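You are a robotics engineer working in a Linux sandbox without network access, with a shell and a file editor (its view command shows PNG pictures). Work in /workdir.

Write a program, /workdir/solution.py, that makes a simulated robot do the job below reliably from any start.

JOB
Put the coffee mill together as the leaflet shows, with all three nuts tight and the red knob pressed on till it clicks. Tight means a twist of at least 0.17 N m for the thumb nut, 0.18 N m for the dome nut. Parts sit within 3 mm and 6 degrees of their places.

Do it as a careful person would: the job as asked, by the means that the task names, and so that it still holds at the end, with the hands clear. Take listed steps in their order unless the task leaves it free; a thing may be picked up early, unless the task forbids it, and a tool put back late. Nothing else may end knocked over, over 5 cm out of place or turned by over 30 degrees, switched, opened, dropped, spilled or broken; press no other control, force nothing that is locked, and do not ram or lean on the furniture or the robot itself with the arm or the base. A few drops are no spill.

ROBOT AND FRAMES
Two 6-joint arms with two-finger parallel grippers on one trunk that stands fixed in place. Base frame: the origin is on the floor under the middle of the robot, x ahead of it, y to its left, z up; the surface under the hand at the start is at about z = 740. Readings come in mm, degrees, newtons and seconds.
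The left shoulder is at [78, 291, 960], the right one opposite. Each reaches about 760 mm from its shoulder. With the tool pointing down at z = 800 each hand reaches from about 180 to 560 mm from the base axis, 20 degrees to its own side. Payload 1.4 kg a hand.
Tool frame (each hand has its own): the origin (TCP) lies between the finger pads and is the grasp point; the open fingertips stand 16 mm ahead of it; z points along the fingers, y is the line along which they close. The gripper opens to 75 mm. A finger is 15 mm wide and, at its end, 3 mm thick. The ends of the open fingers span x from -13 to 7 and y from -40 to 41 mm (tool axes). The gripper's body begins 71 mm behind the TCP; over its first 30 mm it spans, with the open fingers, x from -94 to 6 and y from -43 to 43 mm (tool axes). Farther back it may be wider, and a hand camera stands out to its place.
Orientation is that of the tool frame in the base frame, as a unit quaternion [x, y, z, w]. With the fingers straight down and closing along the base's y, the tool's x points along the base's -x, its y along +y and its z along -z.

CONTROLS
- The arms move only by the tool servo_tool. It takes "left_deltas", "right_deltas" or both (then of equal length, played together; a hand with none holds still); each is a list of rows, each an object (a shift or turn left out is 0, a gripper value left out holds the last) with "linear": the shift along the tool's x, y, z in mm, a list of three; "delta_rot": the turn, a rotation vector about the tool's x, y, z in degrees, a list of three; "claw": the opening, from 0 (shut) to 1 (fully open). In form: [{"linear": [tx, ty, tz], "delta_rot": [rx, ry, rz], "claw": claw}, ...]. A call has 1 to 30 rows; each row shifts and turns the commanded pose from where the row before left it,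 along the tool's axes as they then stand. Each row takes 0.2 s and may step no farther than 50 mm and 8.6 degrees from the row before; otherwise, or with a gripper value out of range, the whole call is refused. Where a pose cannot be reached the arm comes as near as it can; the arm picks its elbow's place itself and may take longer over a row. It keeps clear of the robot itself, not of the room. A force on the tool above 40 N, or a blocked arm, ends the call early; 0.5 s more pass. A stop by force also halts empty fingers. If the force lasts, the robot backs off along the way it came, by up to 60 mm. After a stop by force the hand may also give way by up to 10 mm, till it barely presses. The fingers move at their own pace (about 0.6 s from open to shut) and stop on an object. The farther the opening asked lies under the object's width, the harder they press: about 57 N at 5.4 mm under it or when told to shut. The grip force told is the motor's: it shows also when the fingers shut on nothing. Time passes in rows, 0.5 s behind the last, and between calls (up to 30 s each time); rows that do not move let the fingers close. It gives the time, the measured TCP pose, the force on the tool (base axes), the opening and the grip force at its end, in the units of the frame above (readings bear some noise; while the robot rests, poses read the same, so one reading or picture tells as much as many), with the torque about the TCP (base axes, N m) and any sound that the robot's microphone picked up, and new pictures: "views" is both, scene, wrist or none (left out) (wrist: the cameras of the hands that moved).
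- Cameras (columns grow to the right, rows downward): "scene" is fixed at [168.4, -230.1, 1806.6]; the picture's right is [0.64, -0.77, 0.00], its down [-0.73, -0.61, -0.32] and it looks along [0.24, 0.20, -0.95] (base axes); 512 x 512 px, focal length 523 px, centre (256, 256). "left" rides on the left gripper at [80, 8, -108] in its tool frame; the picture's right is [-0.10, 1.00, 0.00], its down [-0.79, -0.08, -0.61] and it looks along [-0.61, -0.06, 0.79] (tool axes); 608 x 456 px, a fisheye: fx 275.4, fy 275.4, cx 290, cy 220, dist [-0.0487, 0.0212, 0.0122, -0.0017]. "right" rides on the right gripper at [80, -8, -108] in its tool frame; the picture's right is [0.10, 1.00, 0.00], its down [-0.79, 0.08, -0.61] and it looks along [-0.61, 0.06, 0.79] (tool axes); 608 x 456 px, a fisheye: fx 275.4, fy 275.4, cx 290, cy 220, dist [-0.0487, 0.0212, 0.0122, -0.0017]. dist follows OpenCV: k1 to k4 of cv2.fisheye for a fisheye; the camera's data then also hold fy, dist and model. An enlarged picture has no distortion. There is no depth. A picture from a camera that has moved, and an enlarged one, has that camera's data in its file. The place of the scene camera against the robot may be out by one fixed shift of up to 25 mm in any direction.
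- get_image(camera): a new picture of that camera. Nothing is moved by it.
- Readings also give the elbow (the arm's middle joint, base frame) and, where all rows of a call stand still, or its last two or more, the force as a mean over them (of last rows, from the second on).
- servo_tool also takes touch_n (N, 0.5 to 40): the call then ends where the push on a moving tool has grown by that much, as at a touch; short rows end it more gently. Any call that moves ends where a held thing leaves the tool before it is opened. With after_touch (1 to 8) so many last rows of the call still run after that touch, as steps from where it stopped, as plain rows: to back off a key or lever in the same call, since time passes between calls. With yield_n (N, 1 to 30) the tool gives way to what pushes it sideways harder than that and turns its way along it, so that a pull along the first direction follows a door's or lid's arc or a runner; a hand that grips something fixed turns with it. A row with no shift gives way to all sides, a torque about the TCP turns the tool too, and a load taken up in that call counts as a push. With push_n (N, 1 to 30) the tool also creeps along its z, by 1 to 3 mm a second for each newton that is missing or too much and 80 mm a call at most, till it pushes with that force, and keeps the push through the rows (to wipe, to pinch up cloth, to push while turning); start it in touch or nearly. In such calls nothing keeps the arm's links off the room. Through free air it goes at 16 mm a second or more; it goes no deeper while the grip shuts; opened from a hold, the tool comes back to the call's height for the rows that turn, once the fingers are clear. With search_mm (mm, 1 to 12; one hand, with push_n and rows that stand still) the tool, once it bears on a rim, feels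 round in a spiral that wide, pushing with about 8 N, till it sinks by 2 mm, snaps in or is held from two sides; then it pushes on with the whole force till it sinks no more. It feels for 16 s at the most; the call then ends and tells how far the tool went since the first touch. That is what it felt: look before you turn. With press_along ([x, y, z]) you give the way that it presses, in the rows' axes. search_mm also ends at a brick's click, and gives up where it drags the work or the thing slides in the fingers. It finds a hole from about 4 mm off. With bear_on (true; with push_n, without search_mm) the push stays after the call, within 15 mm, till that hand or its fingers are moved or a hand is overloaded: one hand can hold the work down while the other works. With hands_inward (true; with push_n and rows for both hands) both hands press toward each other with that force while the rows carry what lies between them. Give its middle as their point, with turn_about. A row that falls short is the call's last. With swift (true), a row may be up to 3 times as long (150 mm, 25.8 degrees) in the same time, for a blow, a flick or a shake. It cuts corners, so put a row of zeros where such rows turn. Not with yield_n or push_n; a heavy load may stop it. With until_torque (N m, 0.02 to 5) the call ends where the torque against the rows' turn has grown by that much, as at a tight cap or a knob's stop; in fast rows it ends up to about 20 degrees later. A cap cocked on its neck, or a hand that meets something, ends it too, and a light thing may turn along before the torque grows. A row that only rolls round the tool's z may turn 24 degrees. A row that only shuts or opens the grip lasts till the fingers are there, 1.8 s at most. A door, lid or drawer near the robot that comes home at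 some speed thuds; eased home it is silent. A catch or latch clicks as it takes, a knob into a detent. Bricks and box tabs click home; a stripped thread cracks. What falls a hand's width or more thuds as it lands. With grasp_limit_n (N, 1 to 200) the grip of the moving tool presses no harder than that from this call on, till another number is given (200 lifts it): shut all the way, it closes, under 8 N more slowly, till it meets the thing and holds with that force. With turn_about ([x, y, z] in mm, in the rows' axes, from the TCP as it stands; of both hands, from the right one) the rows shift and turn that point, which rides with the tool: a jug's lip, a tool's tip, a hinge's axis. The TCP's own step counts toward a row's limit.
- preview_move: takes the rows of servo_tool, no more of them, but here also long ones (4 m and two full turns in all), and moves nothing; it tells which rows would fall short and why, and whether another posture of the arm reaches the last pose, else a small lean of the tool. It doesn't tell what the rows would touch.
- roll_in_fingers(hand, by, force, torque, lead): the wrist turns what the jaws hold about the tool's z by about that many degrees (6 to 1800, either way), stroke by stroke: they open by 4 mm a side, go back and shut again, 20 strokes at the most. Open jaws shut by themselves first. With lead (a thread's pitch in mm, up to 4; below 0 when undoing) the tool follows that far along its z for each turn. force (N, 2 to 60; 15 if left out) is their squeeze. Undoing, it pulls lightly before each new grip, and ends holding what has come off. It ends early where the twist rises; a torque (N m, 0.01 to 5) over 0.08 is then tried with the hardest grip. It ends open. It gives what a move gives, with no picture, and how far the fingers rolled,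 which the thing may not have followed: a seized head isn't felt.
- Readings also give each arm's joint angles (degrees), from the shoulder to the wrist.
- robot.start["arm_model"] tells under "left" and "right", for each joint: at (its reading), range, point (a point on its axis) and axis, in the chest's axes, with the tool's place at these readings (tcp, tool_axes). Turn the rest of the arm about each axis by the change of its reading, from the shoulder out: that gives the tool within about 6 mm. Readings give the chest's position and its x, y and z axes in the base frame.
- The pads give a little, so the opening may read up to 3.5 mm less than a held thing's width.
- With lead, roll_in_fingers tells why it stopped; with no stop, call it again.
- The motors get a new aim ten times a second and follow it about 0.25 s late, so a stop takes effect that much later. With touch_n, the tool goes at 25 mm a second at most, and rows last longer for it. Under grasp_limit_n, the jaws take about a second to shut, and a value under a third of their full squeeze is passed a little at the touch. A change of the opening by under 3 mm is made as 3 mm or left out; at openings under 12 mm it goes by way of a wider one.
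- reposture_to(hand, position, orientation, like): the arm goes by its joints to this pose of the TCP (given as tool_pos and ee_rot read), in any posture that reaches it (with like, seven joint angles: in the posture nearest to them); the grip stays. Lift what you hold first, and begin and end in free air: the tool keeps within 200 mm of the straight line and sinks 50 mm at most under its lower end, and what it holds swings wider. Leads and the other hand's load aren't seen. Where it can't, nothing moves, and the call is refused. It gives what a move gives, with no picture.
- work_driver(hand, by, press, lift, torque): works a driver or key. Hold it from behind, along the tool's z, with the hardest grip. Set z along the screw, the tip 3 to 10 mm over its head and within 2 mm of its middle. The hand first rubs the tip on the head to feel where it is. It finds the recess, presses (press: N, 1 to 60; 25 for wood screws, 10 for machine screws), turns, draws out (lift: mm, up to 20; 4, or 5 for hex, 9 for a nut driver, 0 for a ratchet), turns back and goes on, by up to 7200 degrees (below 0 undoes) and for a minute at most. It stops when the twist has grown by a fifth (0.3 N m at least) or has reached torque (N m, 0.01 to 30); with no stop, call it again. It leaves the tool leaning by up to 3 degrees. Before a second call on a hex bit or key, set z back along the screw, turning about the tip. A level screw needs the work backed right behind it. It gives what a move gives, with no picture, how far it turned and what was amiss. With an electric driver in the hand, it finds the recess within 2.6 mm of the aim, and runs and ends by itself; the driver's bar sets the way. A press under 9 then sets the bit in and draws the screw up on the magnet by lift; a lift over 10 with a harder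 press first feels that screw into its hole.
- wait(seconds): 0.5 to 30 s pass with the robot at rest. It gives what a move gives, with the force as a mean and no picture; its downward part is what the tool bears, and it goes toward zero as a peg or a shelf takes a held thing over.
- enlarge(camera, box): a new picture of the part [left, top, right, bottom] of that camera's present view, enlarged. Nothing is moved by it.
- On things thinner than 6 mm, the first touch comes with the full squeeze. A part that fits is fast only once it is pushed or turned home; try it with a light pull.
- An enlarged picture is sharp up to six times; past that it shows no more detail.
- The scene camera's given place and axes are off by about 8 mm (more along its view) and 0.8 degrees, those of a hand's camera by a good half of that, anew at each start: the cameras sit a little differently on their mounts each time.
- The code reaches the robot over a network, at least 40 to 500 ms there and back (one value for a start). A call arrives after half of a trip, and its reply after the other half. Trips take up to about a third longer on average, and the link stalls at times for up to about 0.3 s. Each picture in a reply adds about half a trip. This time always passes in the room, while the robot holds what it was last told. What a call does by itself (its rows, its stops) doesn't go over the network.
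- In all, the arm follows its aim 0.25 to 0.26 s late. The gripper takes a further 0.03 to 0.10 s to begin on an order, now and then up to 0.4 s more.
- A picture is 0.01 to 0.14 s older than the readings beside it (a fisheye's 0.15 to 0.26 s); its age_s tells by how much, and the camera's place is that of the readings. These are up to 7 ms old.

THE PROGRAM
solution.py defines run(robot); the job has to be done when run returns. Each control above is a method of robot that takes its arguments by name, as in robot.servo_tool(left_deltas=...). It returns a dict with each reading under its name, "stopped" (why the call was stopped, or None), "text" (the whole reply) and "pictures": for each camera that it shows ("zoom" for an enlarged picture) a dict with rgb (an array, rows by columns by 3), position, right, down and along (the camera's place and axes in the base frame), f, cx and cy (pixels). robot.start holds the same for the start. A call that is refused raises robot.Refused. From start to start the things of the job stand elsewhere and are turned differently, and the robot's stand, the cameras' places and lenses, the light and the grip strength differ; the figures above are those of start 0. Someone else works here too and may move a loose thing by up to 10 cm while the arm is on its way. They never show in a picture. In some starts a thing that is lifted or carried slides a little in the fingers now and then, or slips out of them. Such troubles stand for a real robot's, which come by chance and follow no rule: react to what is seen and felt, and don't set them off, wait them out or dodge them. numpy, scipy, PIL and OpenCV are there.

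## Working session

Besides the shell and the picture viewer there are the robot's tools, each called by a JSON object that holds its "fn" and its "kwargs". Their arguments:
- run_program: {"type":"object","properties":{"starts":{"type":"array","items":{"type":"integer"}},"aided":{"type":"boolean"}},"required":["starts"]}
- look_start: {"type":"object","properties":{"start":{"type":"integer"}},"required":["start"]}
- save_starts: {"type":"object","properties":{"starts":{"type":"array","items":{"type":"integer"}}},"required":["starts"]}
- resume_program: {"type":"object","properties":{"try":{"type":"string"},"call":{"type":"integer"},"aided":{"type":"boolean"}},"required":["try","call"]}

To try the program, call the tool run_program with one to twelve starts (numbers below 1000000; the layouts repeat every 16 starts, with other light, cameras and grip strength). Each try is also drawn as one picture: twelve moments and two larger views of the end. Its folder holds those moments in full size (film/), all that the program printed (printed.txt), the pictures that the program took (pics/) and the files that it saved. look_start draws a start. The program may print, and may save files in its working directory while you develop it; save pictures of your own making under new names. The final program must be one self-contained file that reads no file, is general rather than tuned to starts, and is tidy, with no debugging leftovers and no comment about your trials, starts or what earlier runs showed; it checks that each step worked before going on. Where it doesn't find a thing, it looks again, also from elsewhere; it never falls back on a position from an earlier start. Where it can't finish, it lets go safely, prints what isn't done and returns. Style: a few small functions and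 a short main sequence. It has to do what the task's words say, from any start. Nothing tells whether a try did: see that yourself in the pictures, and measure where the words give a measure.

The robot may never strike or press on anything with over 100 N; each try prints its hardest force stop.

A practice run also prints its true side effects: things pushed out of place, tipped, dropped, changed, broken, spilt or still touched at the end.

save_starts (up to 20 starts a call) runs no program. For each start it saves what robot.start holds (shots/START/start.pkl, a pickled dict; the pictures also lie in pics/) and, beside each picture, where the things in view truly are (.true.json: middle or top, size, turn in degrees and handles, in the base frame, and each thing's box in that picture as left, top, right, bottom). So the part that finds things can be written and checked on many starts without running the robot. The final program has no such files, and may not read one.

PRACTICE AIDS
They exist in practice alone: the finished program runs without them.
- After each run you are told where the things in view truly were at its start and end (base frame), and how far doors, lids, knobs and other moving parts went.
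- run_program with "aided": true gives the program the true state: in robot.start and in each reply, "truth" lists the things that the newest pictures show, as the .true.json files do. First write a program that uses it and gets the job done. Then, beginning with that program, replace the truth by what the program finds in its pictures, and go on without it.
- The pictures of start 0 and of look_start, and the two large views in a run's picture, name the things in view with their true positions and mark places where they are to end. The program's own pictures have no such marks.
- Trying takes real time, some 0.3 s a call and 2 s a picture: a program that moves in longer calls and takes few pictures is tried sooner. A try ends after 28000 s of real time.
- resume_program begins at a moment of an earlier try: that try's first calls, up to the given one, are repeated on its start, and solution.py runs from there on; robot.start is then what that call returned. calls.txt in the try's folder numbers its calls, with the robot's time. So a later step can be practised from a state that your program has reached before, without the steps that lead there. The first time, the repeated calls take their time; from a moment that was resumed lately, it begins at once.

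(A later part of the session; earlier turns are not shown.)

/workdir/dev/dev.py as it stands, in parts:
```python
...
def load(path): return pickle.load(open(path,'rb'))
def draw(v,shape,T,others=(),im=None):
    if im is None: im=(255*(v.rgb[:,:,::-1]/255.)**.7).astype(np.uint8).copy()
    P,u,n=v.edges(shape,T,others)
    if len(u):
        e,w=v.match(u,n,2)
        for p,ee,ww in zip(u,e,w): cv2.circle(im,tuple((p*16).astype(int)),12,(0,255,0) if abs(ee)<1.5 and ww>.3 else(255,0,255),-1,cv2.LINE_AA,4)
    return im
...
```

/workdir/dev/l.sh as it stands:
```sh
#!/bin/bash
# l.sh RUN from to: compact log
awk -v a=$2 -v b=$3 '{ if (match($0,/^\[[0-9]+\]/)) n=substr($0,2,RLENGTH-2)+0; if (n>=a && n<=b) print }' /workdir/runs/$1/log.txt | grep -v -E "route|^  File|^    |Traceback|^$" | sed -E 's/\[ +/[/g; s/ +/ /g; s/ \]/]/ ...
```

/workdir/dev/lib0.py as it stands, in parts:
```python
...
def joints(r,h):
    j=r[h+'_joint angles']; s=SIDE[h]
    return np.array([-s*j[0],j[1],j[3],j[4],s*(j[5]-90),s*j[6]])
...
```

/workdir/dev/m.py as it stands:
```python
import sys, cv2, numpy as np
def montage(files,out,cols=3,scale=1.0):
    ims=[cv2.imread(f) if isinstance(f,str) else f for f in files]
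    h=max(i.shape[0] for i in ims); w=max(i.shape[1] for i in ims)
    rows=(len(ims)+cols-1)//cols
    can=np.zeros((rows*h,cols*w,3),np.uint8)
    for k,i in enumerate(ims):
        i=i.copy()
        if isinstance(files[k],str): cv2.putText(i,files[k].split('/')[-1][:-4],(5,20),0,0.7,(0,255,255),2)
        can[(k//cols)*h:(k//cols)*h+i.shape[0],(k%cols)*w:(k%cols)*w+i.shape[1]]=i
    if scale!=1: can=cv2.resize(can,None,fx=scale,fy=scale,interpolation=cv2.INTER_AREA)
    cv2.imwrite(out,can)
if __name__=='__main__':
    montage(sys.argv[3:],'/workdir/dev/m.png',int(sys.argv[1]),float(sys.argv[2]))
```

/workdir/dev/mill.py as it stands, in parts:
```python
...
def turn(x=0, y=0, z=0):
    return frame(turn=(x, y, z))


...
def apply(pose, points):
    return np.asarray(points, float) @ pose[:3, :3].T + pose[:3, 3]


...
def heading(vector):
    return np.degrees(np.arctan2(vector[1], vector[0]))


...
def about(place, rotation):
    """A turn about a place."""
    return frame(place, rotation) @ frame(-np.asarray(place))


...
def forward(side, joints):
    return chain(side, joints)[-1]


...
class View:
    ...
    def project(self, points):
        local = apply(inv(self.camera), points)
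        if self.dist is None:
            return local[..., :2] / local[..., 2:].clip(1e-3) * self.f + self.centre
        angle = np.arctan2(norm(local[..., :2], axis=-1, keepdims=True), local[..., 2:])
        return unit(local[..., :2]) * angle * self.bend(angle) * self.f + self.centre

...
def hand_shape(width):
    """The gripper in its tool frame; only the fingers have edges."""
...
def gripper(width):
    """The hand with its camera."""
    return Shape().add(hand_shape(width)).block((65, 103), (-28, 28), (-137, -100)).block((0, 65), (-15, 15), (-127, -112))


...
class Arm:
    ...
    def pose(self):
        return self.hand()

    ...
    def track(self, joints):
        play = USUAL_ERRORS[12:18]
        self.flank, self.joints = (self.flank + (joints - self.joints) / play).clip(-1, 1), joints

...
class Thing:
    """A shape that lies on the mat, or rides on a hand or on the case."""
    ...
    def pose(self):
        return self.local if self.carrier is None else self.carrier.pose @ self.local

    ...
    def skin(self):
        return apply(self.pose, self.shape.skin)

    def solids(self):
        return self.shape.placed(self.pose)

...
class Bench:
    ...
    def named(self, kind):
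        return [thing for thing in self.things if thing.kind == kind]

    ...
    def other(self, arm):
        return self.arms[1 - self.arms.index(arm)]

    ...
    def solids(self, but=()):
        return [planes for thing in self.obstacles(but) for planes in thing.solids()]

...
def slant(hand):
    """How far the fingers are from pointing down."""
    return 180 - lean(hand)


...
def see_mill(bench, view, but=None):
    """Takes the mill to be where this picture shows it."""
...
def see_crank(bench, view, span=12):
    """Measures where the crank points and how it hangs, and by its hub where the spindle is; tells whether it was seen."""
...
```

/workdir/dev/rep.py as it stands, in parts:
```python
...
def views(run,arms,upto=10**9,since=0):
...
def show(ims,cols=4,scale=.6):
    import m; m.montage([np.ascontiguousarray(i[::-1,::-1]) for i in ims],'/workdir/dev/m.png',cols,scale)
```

```bash
cd /workdir/dev; for s in 37 32; do W=120 ./l.sh 038_start$s 0 9999 | awk '/== done crank/,/== done dome/' | grep -E "steadying|ends|started|!!|\] nut|slipped off|base crank" | sed -E 's/ d\[[^]]*\] at \[[^]]*\]//' | cut -c1-110; echo; done; for s in 32 33 34 37 39 40 41 42 43 44 45 47; do grep -h steadying ../runs/038_start$s/log.txt | head -1; done
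```

```text
[720] base crank #239 0.79 lean 5.1 [0.05 0.35 0.35 0.03 5.64 -0.8
[720] steadying (np.float64(0.7312849963365757), np.float64(172.13942988897935)) 76.14
[722] base crank #241 0.83 lean 5.7 [0.3 0.07 0.24 0.21 5.85 0.36] 7
[726] base crank #243 0.84 lean 5.6 [-0.15 -1.16 -0.24 0.33 5.61 -0
[741] base crank #245 0.81 lean 5.4 [-0.24 -0.42 0.06 0.14 5.38 0.5
[760] base crank #250 0.82 lean 5.5 [-0.43 0.05 0.15 0.36 5.41 -0.02] 17
[767] base crank #253 0.37 lean 3.5 [-0.35 -0.29 -0.21 -0.06 3.44 0.27] 
[773] base crank #255 0.78 lean 5.2 [0.27 0.07 -0.05 0.08 5.34 0.95] 
[773] ends [0 -230]
[778] base crank #257 0.77 lean 5.4 [-0.45 0.15 -0.06 -0.42 5.24 0.07] 173
[783] base crank #260 0.74 lean 5.2 [-0.39 0.09 -0.06 -0.31 5.04 0.49] 17
[789] started [-3.03 -2.09 8.95 0.26 2.03 130]
[800] base crank #263 0.79 lean 5.5 [-0.41 0.09 0.1 0.07 5.4 -0.26] 1
[803] base crank #266 0.74 lean 6.1 [-0.48 0.32 -0.12 -0.4 5.92 0.43
[813] base crank #269 0.76 lean 6.6 [-0.43 0.17 0.11 -0.32 6.45 0.72] 1
[816] started [-3.59 -1.87 7.29 -0.03 1.6 129.82]
[825] base crank #272 0.76 lean 6.2 [-0.09 0.76 0.55 -0.31 6.3 -0.33]
[828] started [-0.45 0 5.43 -0.17 0.94 130.33]
[831] base crank #275 0.72 lean 5.8 [-0.34 0.76 0.23 -0.28 5.81 -0.59
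[831] nut dome nut #276 0.91 lean 0.6 [0.06 0.21 6.04 -0.01 0.03 -0]
[841] base crank #278 0.70 lean 6.4 [-1 0.73 0.33 -0.31 6.19 -0.22] 
[841] nut dome nut #279 0.88 lean 0.6 [-0.12 0.41 3 -0.01 0.02 -0]
[851] base crank #281 0.68 lean 2.0 [-0.55 0.51 0.12 -0.1 1.7 1.38] 17
[851] nut dome nut #282 0.88 lean 0.7 [-0.13 0.32 0.93 -0.02 0.03 -0]
[857] slipped off -159.56 22.8
[860] base crank #284 0.61 lean 3.3 [-0.59 0.31 0.12 -0.18 2.94 -1
[860] nut dome nut #285 0.87 lean 0.7 [-0.14 0.48 0.43 0 0.04 -0]
[881] base crank #287 0.18 lean 3.9 [-0.37 0.04 -0.03 0.02 3.5 0.99] 17
[881] nut dome nut #288 0.90 lean 0.8 [-0.02 0.31 0.79 -0.01 0.04 -0]
[898] base crank #290 0.71 lean 6.3 [-0.53 0.1 0.01 -0.05 6.11 1.95] 
[898] nut dome nut #291 0.88 lean 0.5 [0.19 0.41 0.22 0 0.01 -0]

[782] base crank #251 0.82 lean 6.2 [0.41 0.04 0.03 0.06 6.54 0.14] 
[782] steadying (np.float64(0.5386657824401315), np.float64(145.60556455410364)) 13.61
[784] base crank #253 0.83 lean 6.3 [0.32 -0.04 -0.04 0.09 6.43 -0.01] 
[788] base crank #255 0.89 lean 6.2 [0.15 -0.13 0.11 0.04 6 0.36] 1
[801] base crank #257 0.84 lean 5.4 [-0.18 0.37 -0.11 -0.12 5.57 -0.
[821] !! the right arm was held up: stopped in row 6 (right hand): the held thing left the tool; the commanded
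[829] base crank #263 0.77 lean 5.6 [-1.28 -1.15 0.38 -0.04 5.11 -
[831] base crank #266 0.79 lean 5.4 [-0.58 -0.66 -0.13 -0.09 5.13 0.26
[853] base crank #270 0.83 lean 5.5 [-0.86 -0.54 0.01 -0.02 5.09 -0.14]
[853] steadying (np.float64(0.8137295053821663), np.float64(145.41614547019842)) 145.42
[875] base crank #276 0.75 lean 5.5 [-0.42 0.87 0.64 -0.01 5.31 -0.05] 
[885] base crank #279 0.44 lean 2.7 [-0.32 -0.23 -0.14 0.05 3.13 -
[893] base crank #281 0.69 lean 4.6 [0.6 0.38 0.37 0.19 5.61 0.33] 144.84
[893] ends [15 -215]
[896] base crank #283 0.73 lean 5.5 [0.17 0.48 0.46 0.29 6.14 -0.05] 
[898] base crank #286 0.71 lean 5.4 [0.08 0.67 0.49 0.21 6.08 0.02] 1
[904] started [-0.78 0.22 5.4 0.82 0.25 130.08]
[907] base crank #289 0.61 lean 6.2 [-0.43 0.63 0.29 -0.12 6.99 -
[907] nut dome nut #290 0.78 lean 0.8 [-0.8 -0.1 6.25 0.01 -0 0]
[917] base crank #292 0.48 lean 6.7 [-0.71 0.54 0.2 -0.22 7.4 -0.98] 1
[917] nut dome nut #293 0.78 lean 0.8 [-0.95 -0.25 3.54 -0 -0.02 0]
[927] base crank #295 0.47 lean 6.5 [-1.05 0.1 -0.04 -0.07 7.15 -0.
[927] nut dome nut #296 0.47 lean 0.8 [-0.22 -0.18 1.1 0.01 -0 0]
[937] base crank #298 0.36 lean 1.1 [0.11 -0.05 0.04 0.03 -0.18 -0.6
[937] nut dome nut #299 0.86 lean 0.9 [0.56 0.43 2.98 0.01 0.01 -0]
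[941] base crank #301 0.70 lean 0.5 [-0.75 0.15 -0.06 -0.15 0.94 2.3]
[941] nut dome nut #302 0.46 lean 0.6 [0.04 0.06 1.3 -0 0 -0]
[942] !! the right hand has caught on something <assemble screw_dome_nut finish tighten settle>
[955] base crank #305 0.82 lean 0.1 [0.07 1.06 -0.18 -0.11 -0.04 -1.71]
[955] steadying (np.float64(0.6660076817537375), np.float64(166.5783469829926)) 142.58
[957] base crank #307 0.80 lean 0.2 [0.07 1 -0.17 -0.11 0.06 0.13] 142.71
[962] base crank #309 0.81 lean 0.6 [-0.17 -0.24 -0.05 -0.04 -0.19
[977] base crank #311 0.87 lean 0.2 [-0.29 0.05 -0.07 0.08 0.08 -1
[982] base crank #313 0.83 lean 0.3 [0.32 0.12 -0.08 0.22 0.1 -0.26] 16
[987] base crank #316 0.87 lean 0.4 [0.26 0.16 -0.23 -0.06 0.59 -0.2] 
[997] base crank #319 0.80 lean 0.4 [-0.02 0.15 0.09 -0.18 0.22 -0.02]
[1002] base crank #321 0.84 lean 0.3 [0.31 0.09 -0.11 0.12 0.61 0.02] 16
[1002] ends [225 -5]
[1005] base crank #323 0.42 lean 0.6 [0.09 -0.18 -0.07 0.05 -0.27
[1005] nut dome nut #324 0.42 lean 0.4 [-0.05 -0.1 3.61 -0 -0 0]
[1013] base crank #326 0.40 lean 0.5 [-0.27 0.07 0.04 0.04 0.38 -0.1
[1013] nut dome nut #327 0.39 lean 0.5 [0.14 0.15 0.97 -0 0 -0]
[1014] !! the right hand has caught on something <assemble screw_dome_nut finish tighten settle>
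[1019] !! the right arm can't reach there <free_hands withdraw move follow>
[1030] base crank #330 0.81 lean 0.2 [0.18 0.33 -0.11 -0.09 0.1 -
[1030] steadying (np.float64(0.5382487396338), np.float64(179.85105422689222)) 155.85
[1032] base crank #332 0.79 lean 0.5 [0.12 0.32 -0.08 -0.02 0.13 0.26] 156.
[1037] base crank #334 0.80 lean 0.4 [-0.22 0.24 0 -0.01 -0.03 -0.36] 
[1051] base crank #336 0.87 lean 0.3 [-0.13 0.49 -0.13 0.01 0.22 -0.85]
[1056] base crank #338 0.82 lean 0.5 [0.21 -0.06 -0.04 0.03 -0.1 -0.2
[1059] base crank #341 0.82 lean 0.1 [0.24 -0.37 0.14 0.08 0.26 0.29] 
[1068] base crank #344 0.75 lean 0.7 [0.03 -0.04 -0.13 -0.08 -0.28
[1074] base crank #346 0.77 lean 0.7 [-0.29 -0.72 0.36 0.23 0.49 -
[1074] ends [195 -35]
[1077] base crank #348 0.74 lean 1.2 [0.34 0.14 0.28 0.2 0.88 0.68] 17
[1077] nut dome nut #349 0.66 lean 0.5 [0.15 0.27 -0.88 -0.02 -0.01 -0]
[1079] slipped off -22.29 23.0
[1082] base crank #351 0.67 lean 6.7 [-0.71 0.08 0.04 -0.14 6.45 0.
[1082] nut dome nut #352 0.80 lean 0.3 [0.24 0.45 -0.27 -0.01 0.01 -0]
[1102] base crank #354 0.26 lean 1.5 [0.37 0.21 0.29 0.03 -1.26 0.03] 179.
[1102] nut dome nut #355 0.85 lean 0.3 [-0.67 -0.14 0.46 -0 -0.01 0]
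[1124] base crank #357 0.26 lean 3.2 [-0.52 -0.35 -0.25 0.01 3.12 
[1124] nut dome nut #358 0.85 lean 0.2 [0.27 0.41 -0.59 -0.01 0 -0]
[1148] base crank #360 0.70 lean 6.3 [-0.33 -0.05 -0.3 0.14 6.49 1.66] -1
[1148] nut dome nut #361 0.90 lean 0.4 [-0.54 -0.03 -0.4 0.03 0.01 0]

[782] steadying (np.float64(0.5386657824401315), np.float64(145.60556455410364)) 13.61
[847] steadying (np.float64(0.5332544530189978), np.float64(-59.49544013039598)) 120.5
[687] steadying (np.float64(0.6599538278555814), np.float64(18.74124756368697)) -89.26
[720] steadying (np.float64(0.7312849963365757), np.float64(172.13942988897935)) 76.14
[686] steadying (np.float64(0.6910674911700951), np.float64(69.93178403437284)) 177.93
[809] steadying (np.float64(0.5153033066872705), np.float64(-78.67308262555078)) 89.33
[791] steadying (np.float64(1.0327523540743362), np.float64(1.166519490327661)) 1.17
[670] steadying (np.float64(0.7457350998496859), np.float64(65.23954811150682)) 149.24
[868] steadying (np.float64(0.7820424390838041), np.float64(-116.96040635143673)) -56.96
[862] steadying (np.float64(0.7425233010321761), np.float64(-173.1773565256833)) -125.18
[737] steadying (np.float64(0.9689849271167916), np.float64(-114.06922555074672)) -114.07
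[782] steadying (np.float64(0.7283535708952888), np.float64(-285.31839833594586)) -177.32
```

```bash
cd /workdir/dev; R=../runs; python m.py 4 0.75 $R/038_start37/v/{255,276,282,285,288,291}.jpg $R/038_start32/v/{290,296,299,302,324,327,349,352,355,361}.jpg
```

```text
(no output)
```

View /workdir/dev/m.png

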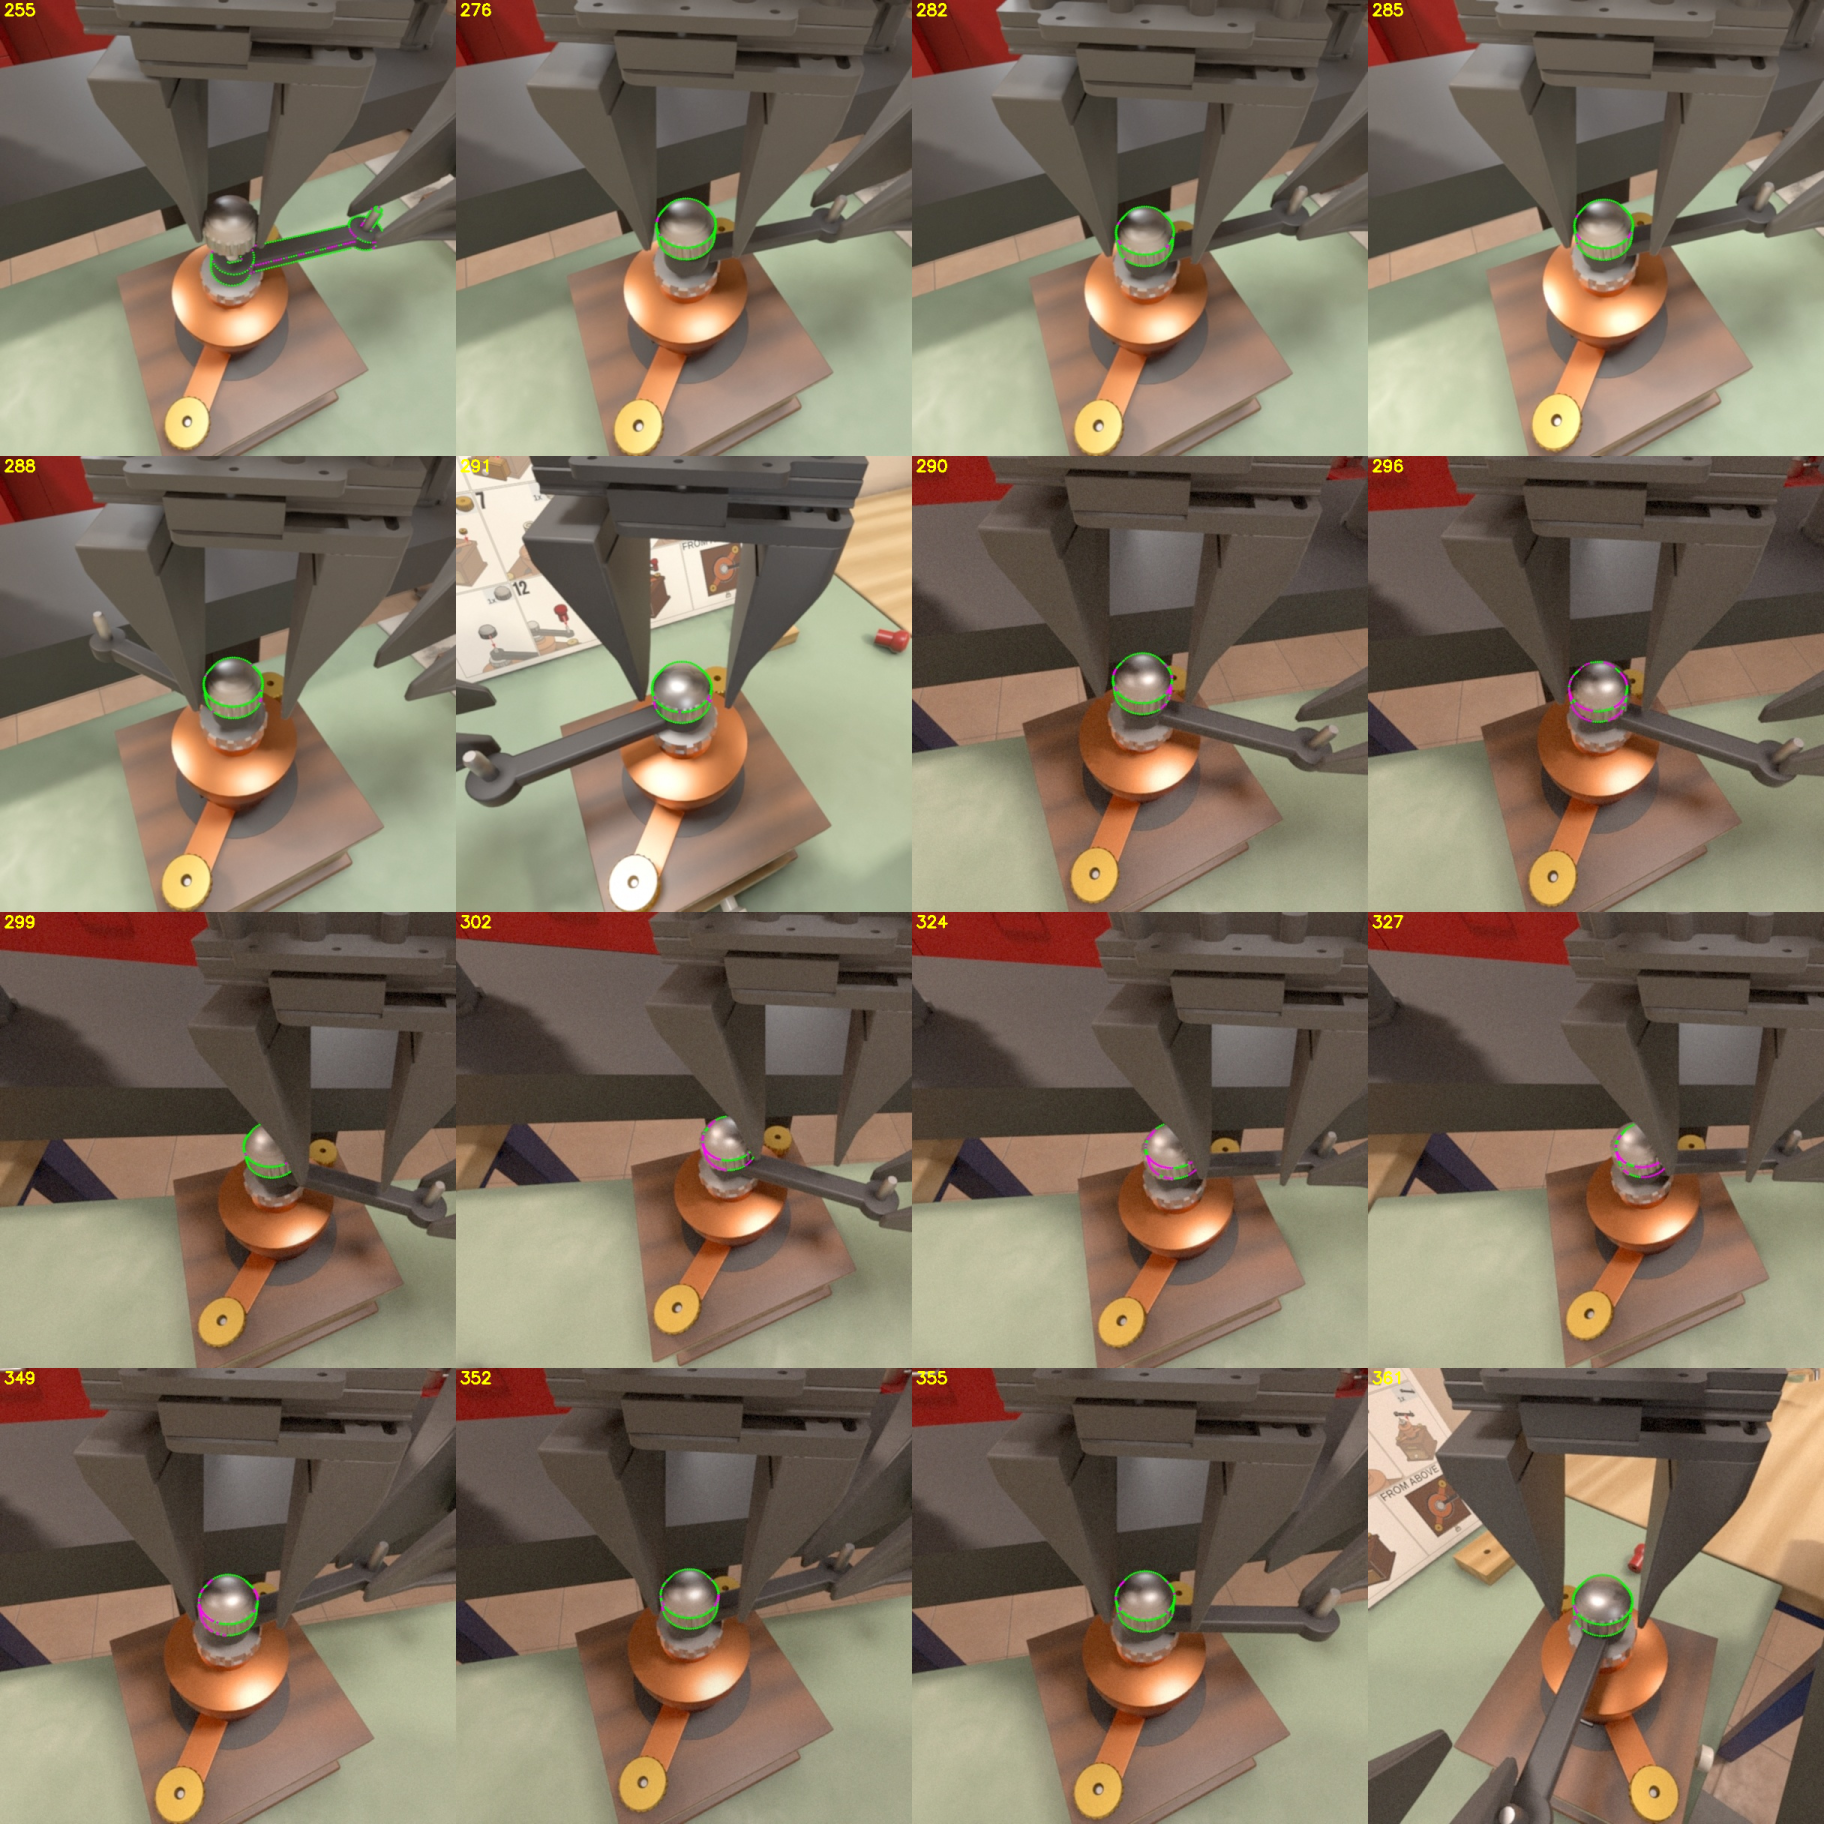

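```bash
cd /workdir/dev; cat > t_fork.py <<'E'
from rep import *
import re
ims=[]
for S in (37,32,33,41,44,45):
    name=f'038_start{S}'; run='/workdir/runs/'+name
    n,b=load(run+'/10.pkl'); L=open(run+'/log.txt').read()
    e=[int(m) for m in re.findall(r'\[(\d+)\] ends',L) if int(m)>n][0]
    V=views(name,b.arms,e+40,e-12)
    ks=sorted(V); turner=V[e].arm; holder=b.other(turner)
    k0=[k for k in ks if k<e and V[k].arm is holder][-1]
    k1=[k for k in ks if k>e and V[k].arm is turner][0]
    crank=b.named('crank')[0]
    ang=float(re.findall(rf'\[{e}\] base crank.* (\S+)\n',L)[0]); crank.local=turn(z=ang-heading(crank.local[:3,0]))@crank.local
    mill.log=lambda *a:None
    see_mill(b,V[k0]); ims.append(draw(V[k0],crank.shape,crank.pose,b.solids([crank])))
    rel=inv(crank.pose)@holder.pose
    print(S,holder.side,'tips',apply(rel,(0,0,16)),'dir',heading(rel[:3,2]),'tilt',slant(rel),'w',holder.width)
    v=V[e]; see_mill(b,v); see_crank(b,v)
    im=draw(v,crank.shape,crank.pose,b.solids([crank])); H=crank.pose@rel
    P=hand_shape(22); pts=apply(H,P.skin[P.skin[:,2]>-8]); 
    for p in v.project(pts): cv2.circle(im,tuple(p.astype(int)),1,(0,255,255),-1)
    ims.append(im)
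show(ims,4,.85)
E
python t_fork.py
```

```text
37 left tips [79.36  3.05  9.87] dir -177.9765599221731 tilt 78.73771435973559 w 21.6
32 left tips [73.02 -3.69  8.96] dir -164.94350472744435 tilt 80.93968602547618 w 22.1
33 right tips [73.98  3.39  7.47] dir 164.99164204434464 tilt 79.6053516369199 w 21.6
41 right tips [70.53  1.55  7.2 ] dir -178.9679867108126 tilt 80.46427592632544 w 22.4
44 right tips [69.93  0.13  7.35] dir 178.23080001119965 tilt 79.60741057223778 w 21.6
45 right tips [73.55  2.46  8.43] dir 164.52261664633798 tilt 79.94028169589056 w 22.3
```

View /workdir/dev/m.png

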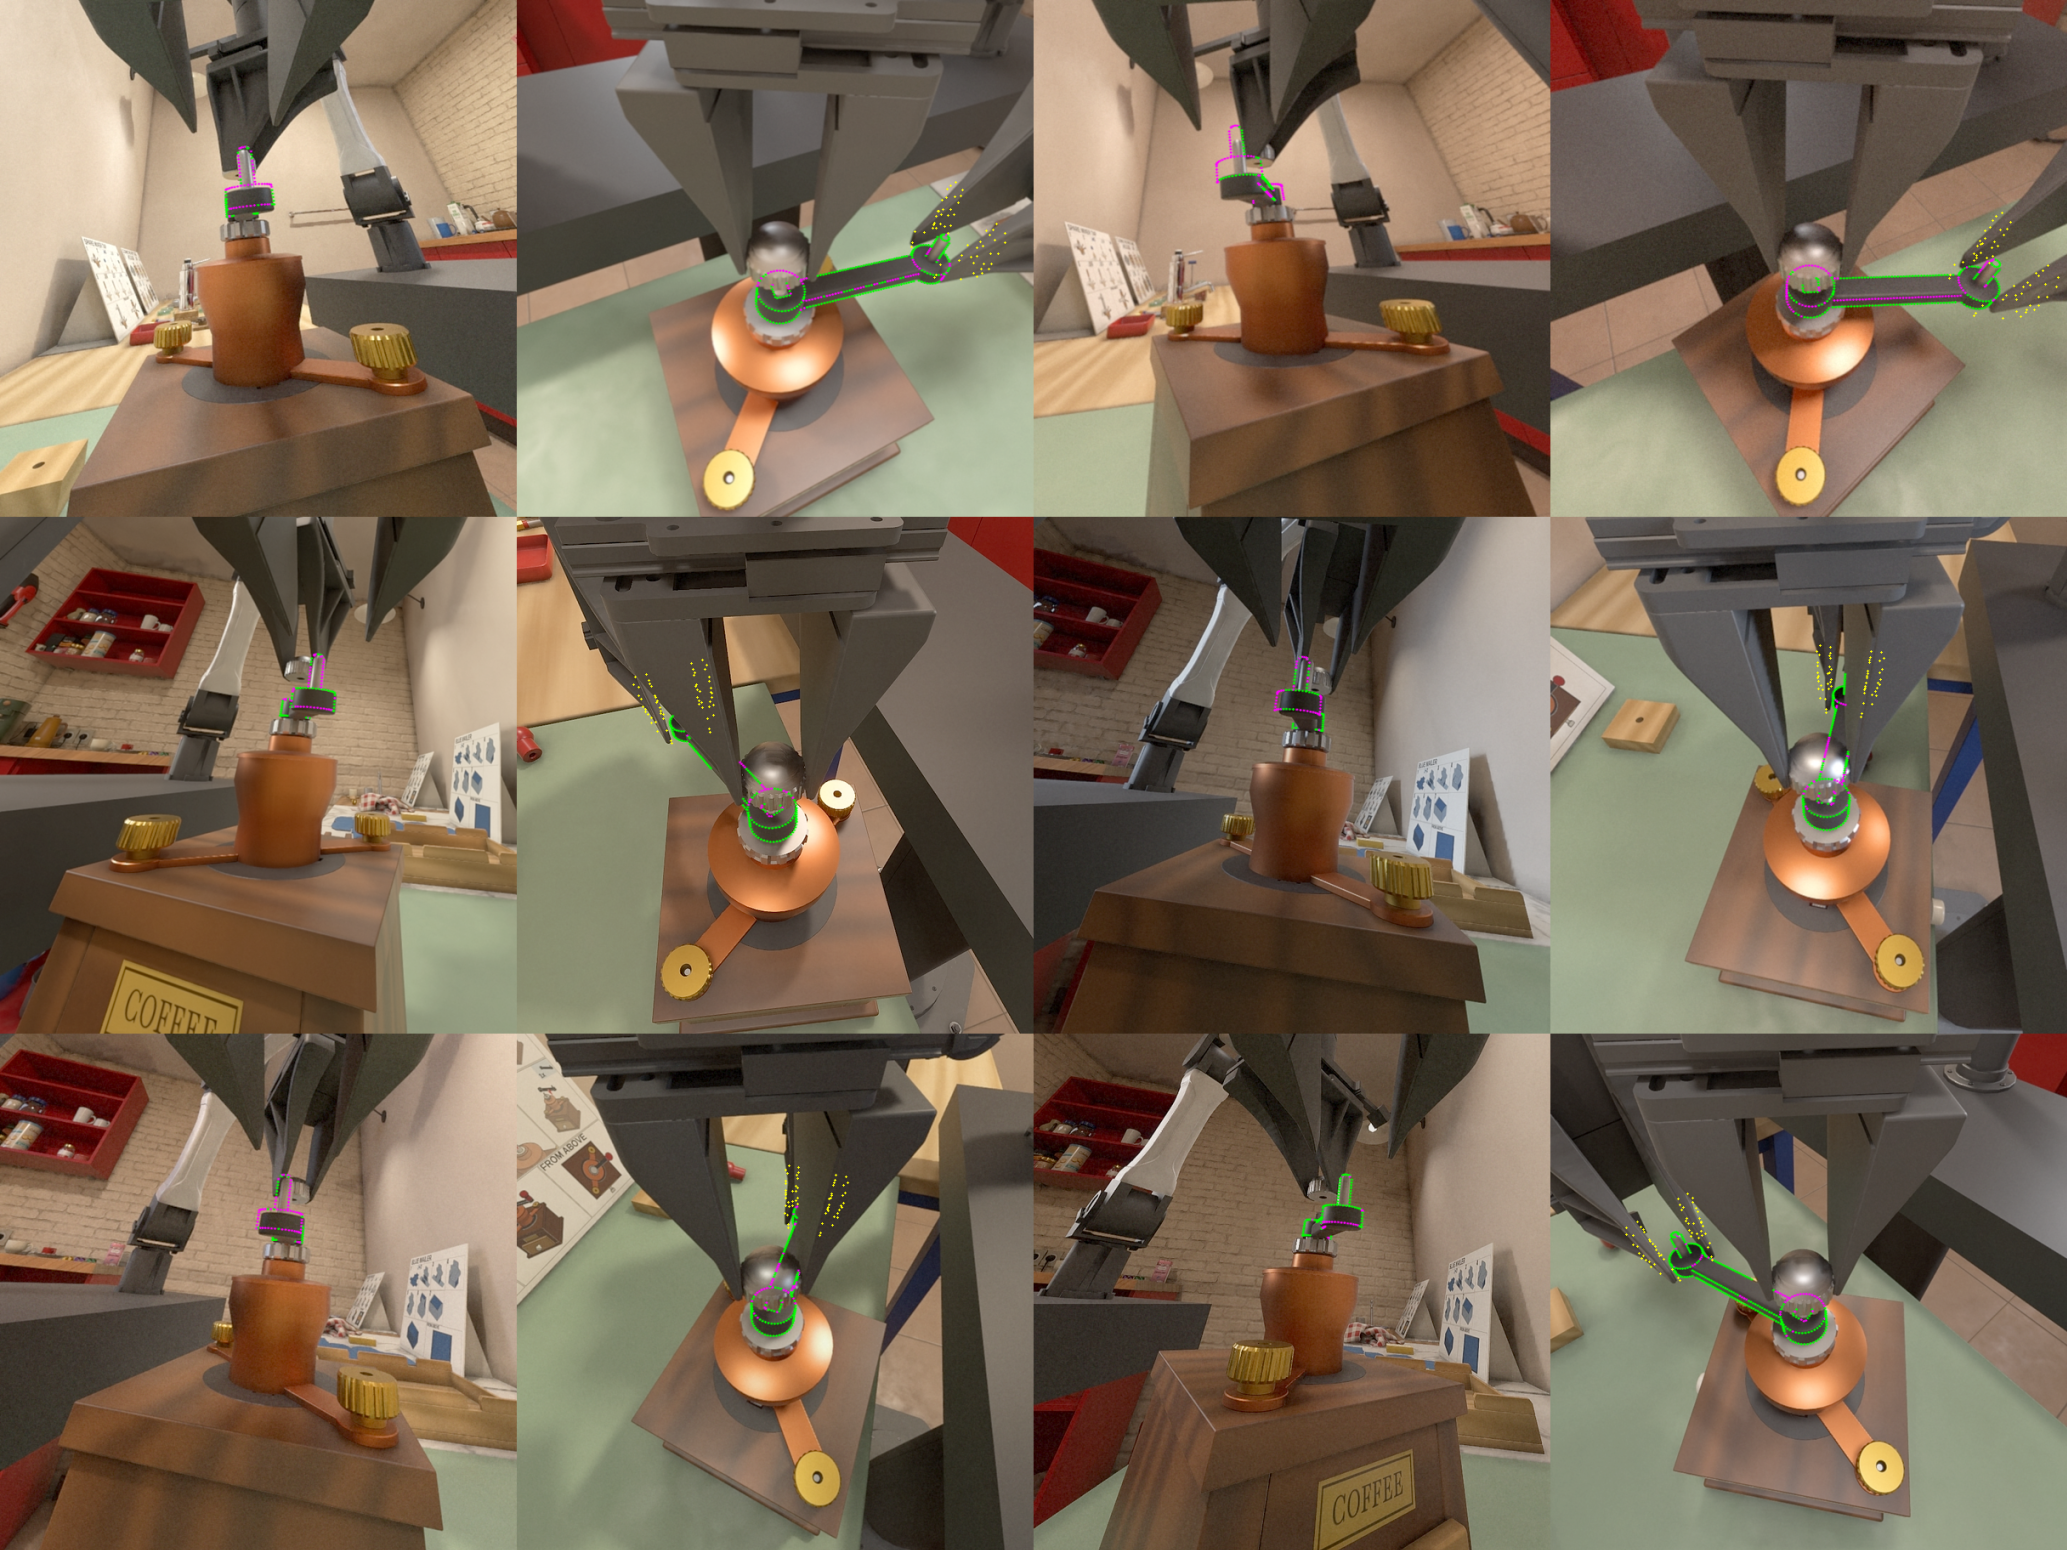

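```bash
cd /workdir/dev; W=120 ./l.sh 038_start32 904 942 | grep -E "stroke|!!" ; W=120 ./l.sh 038_start32 1002 1014 | grep -E "stroke|!!"; cat > t_clear.py <<'E'
from rep import *
import re
mill.log=lambda *a:None
for S in (32,33,34,37,39,40,41,42,43,44,45,47):
    run=f'/workdir/runs/038_start{S}'
    n,b=load(run+'/10.pkl'); L=open(run+'/log.txt').read()
    e,hi,lo=[(int(a),int(c),int(d)) for a,c,d in re.findall(r'\[(\d+)\] ends \[ *(-?\d+) +(-?\d+)\]',L) if int(a)>n][0]
    J=np.loadtxt(run+'/joints.txt'); st=[int(m) for m in re.findall(r'\[(\d+)\] stroke',L) if int(m)>e][0]
    row=J[J[:,0]==st][0]; t=b.arms[int(row[2]<0)]; h=b.other(t); t.track(row[3:9]); h.track(J[(J[:,0]<e)&(J[:,2]!=row[2])][-1][3:9])
    out=[]
    for read in (0,1):
        T=forward(t.side,t.joints) if read else t.pose; H=forward(h.side,h.joints) if read else h.pose
        body=Thing('h',H,gripper(22)); c=apply(T,(0,0,12))
        g=[body.gap(apply(about(c,(0,0,a))@T,gripper(36).skin)) for a in range(0,hi-lo+1,5)]
        out.append(f'{min(g):.0f}@{5*np.argmin(g)}')
    print(S,t.side,'clear model/read',out,'holder tilt %.0f'%slant(h.pose),'J',h.joints.round(),'turner J',t.joints.round())
E
python t_clear.py
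```

```text
[908] stroke 0.0 24.9 [-0.05 -2.24 0.87 -0.39 0.38 -0.28]
[910] stroke 0.0 25.5 [0.78 -2.83 0.48 -0.51 0.52 -0.54]
[912] stroke 0.0 24.9 [1.17 -2.89 -1.23 -0.6 0.63 -0.7]
[914] stroke 0.02 25.5 [-0.16 -2.57 -0.89 -0.54 0.58 -0.45]
[918] stroke 0.03 24.9 [0.19 -3.13 -0.41 -0.58 0.5 -0.68]
[920] stroke 0.02 25.5 [-0.39 -3.53 -0.05 -0.67 0.44 -0.52]
[922] stroke 0.06 24.9 [0.21 -3.33 0.21 -0.6 0.53 -0.43]
[924] stroke 0.1 25.5 [-0.39 -3.2 0.57 -0.64 0.69 -0.84]
[928] stroke 0.1 24.9 [-0.09 -4.35 -0.11 -0.99 0.54 -0.97]
[930] stroke 0.13 24.1 [-0.08 1.16 0.32 0.25 0.4 -0.79]
[932] stroke 0.01 23.5 [-0.43 2.3 0.83 0.54 0.49 -0.37]
[934] stroke 0.07 23.2 [-0.51 2.73 0.56 0.38 0.59 -0.38]
[938] stroke 0.04 23.2 [-0.49 2.23 1.53 0.32 0.55 -0.2]
[942] !! the right hand has caught on something <assemble screw_dome_nut finish tighten settle>
[1006] stroke 0.07 23.2 [-0.26 3.59 3.2 0.78 0.14 -0.2]
[1008] stroke 0.05 23.2 [-0.75 3.98 3.61 1.04 0.11 -0.35]
[1010] stroke 0.0 24.9 [-0.04 2.9 3.52 0.88 0.07 -0.36]
[1014] !! the right hand has caught on something <assemble screw_dome_nut finish tighten settle>
32 right clear model/read ['24@180', '21@125'] holder tilt 83 J [-17.  14. 139. -26. -77. -36.] turner J [  41.   16.   94.   70.    0. -108.]
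33 left clear model/read ['24@55', '16@105'] holder tilt 86 J [ 19.  17. 150. -62.  76.  15.] turner J [ -58.   12.   98.   68.    1. -108.]
34 left clear model/read ['29@60', '18@110'] holder tilt 86 J [ 21.  18. 149. -62.  78.  16.] turner J [ -56.   12.   99.   69.   -1. -109.]
37 right clear model/read ['32@140', '24@140'] holder tilt 85 J [-25.  20. 143. -59. -69. -12.] turner J [  30.   15.   97.   74.    1. -109.]
39 left clear model/read ['24@100', '-4@105'] holder tilt 85 J [ 19.  14. 150. -61.  75.  18.] turner J [ -54.   15.   94.   65.   -1. -107.]
40 right clear model/read ['26@180', '18@175'] holder tilt 86 J [-28.  15. 157. -76. -68.  -3.] turner J [  43.    3.  109.   65.   -2. -107.]
41 left clear model/read ['32@100', '15@100'] holder tilt 87 J [ 19.  20. 155. -74.  70.   4.] turner J [ -58.   12.   98.   66.    1. -109.]
42 left clear model/read ['31@75', '13@80'] holder tilt 88 J [ 30.  36. 123. -67.  61.  -0.] turner J [ -34.   15.   95.   69.   -0. -109.]
43 left clear model/read ['27@110', '17@110'] holder tilt 86 J [ 21.  12. 157. -65.  76.  12.] turner J [ -59.   10.  101.   66.   -1. -108.]
44 left clear model/read ['21@95', '1@100'] holder tilt 85 J [ 24.   9. 161. -74.  65.   5.] turner J [ -56.   13.   98.   66.   -2. -108.]
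45 left clear model/read ['27@70', '28@25'] holder tilt 86 J [ 30.  38. 115. -52.  63.   5.] turner J [ -30.   18.   92.   75.   -2. -109.]
47 left clear model/read ['31@35', '24@40'] holder tilt 86 J [ 26.  33. 122. -49.  73.  10.] turner J [ -39.   15.   95.   71.    3. -107.]
```

```bash
cd /workdir; wc -l src/*.py; ls; ls dev; cat solution.py
```

```text
   162 src/a_geometry.py
   290 src/b_vision.py
    99 src/c_parts.py
   219 src/d_arm.py
    60 src/e_calibration.py
   181 src/f_world.py
    74 src/g_survey.py
   211 src/h_finding.py
   344 src/i_handling.py
   211 src/j_fitting.py
   165 src/k_screwing.py
   187 src/l_case.py
   178 src/m_crank.py
   134 src/z_main.py
  2515 total
dev
pics
runs
shots
solution.py
src
src_030
src_034
src_036
src_038
src_bak1
start0
__pycache__
armerr.py
build.py
cal.pkl
cal0.pkl
cal12.pkl
cal14.pkl
calfit.py
casefit.py
casefits.pkl
casefits2.pkl
dev.py
dimfit.py
e1.py
e2.py
e3.py
e4.py
e5.py
ed.py
exp_steps.py
j.py
kin.py
l.sh
lay.py
leaf.png
leaf.py
lib0.py
m.png
m.py
m1.png
m1.txt
m2.txt
mill.py
mock.py
mock0.txt
mock1.txt
mock_a.txt
mosaic.png
nuts.py
parts.png
parts0.py
parts1.py
r.sh
rect.py
rep.py
set.pkl
sh.py
sheet.py
sheet0.png
sheet1.png
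side.py
t.py
t2.py
t3.py
t4.py
t_clear.py
t_drawer.py
t_f.py
t_f2.py
t_f3.py
t_fork.py
t_marg.py
t_route.py
t_set.py
v.sh
vis0.py
zo.py
import sys; sys.path.insert(0,'/workdir/dev')
from dev import *
def run(robot): full(robot)
```

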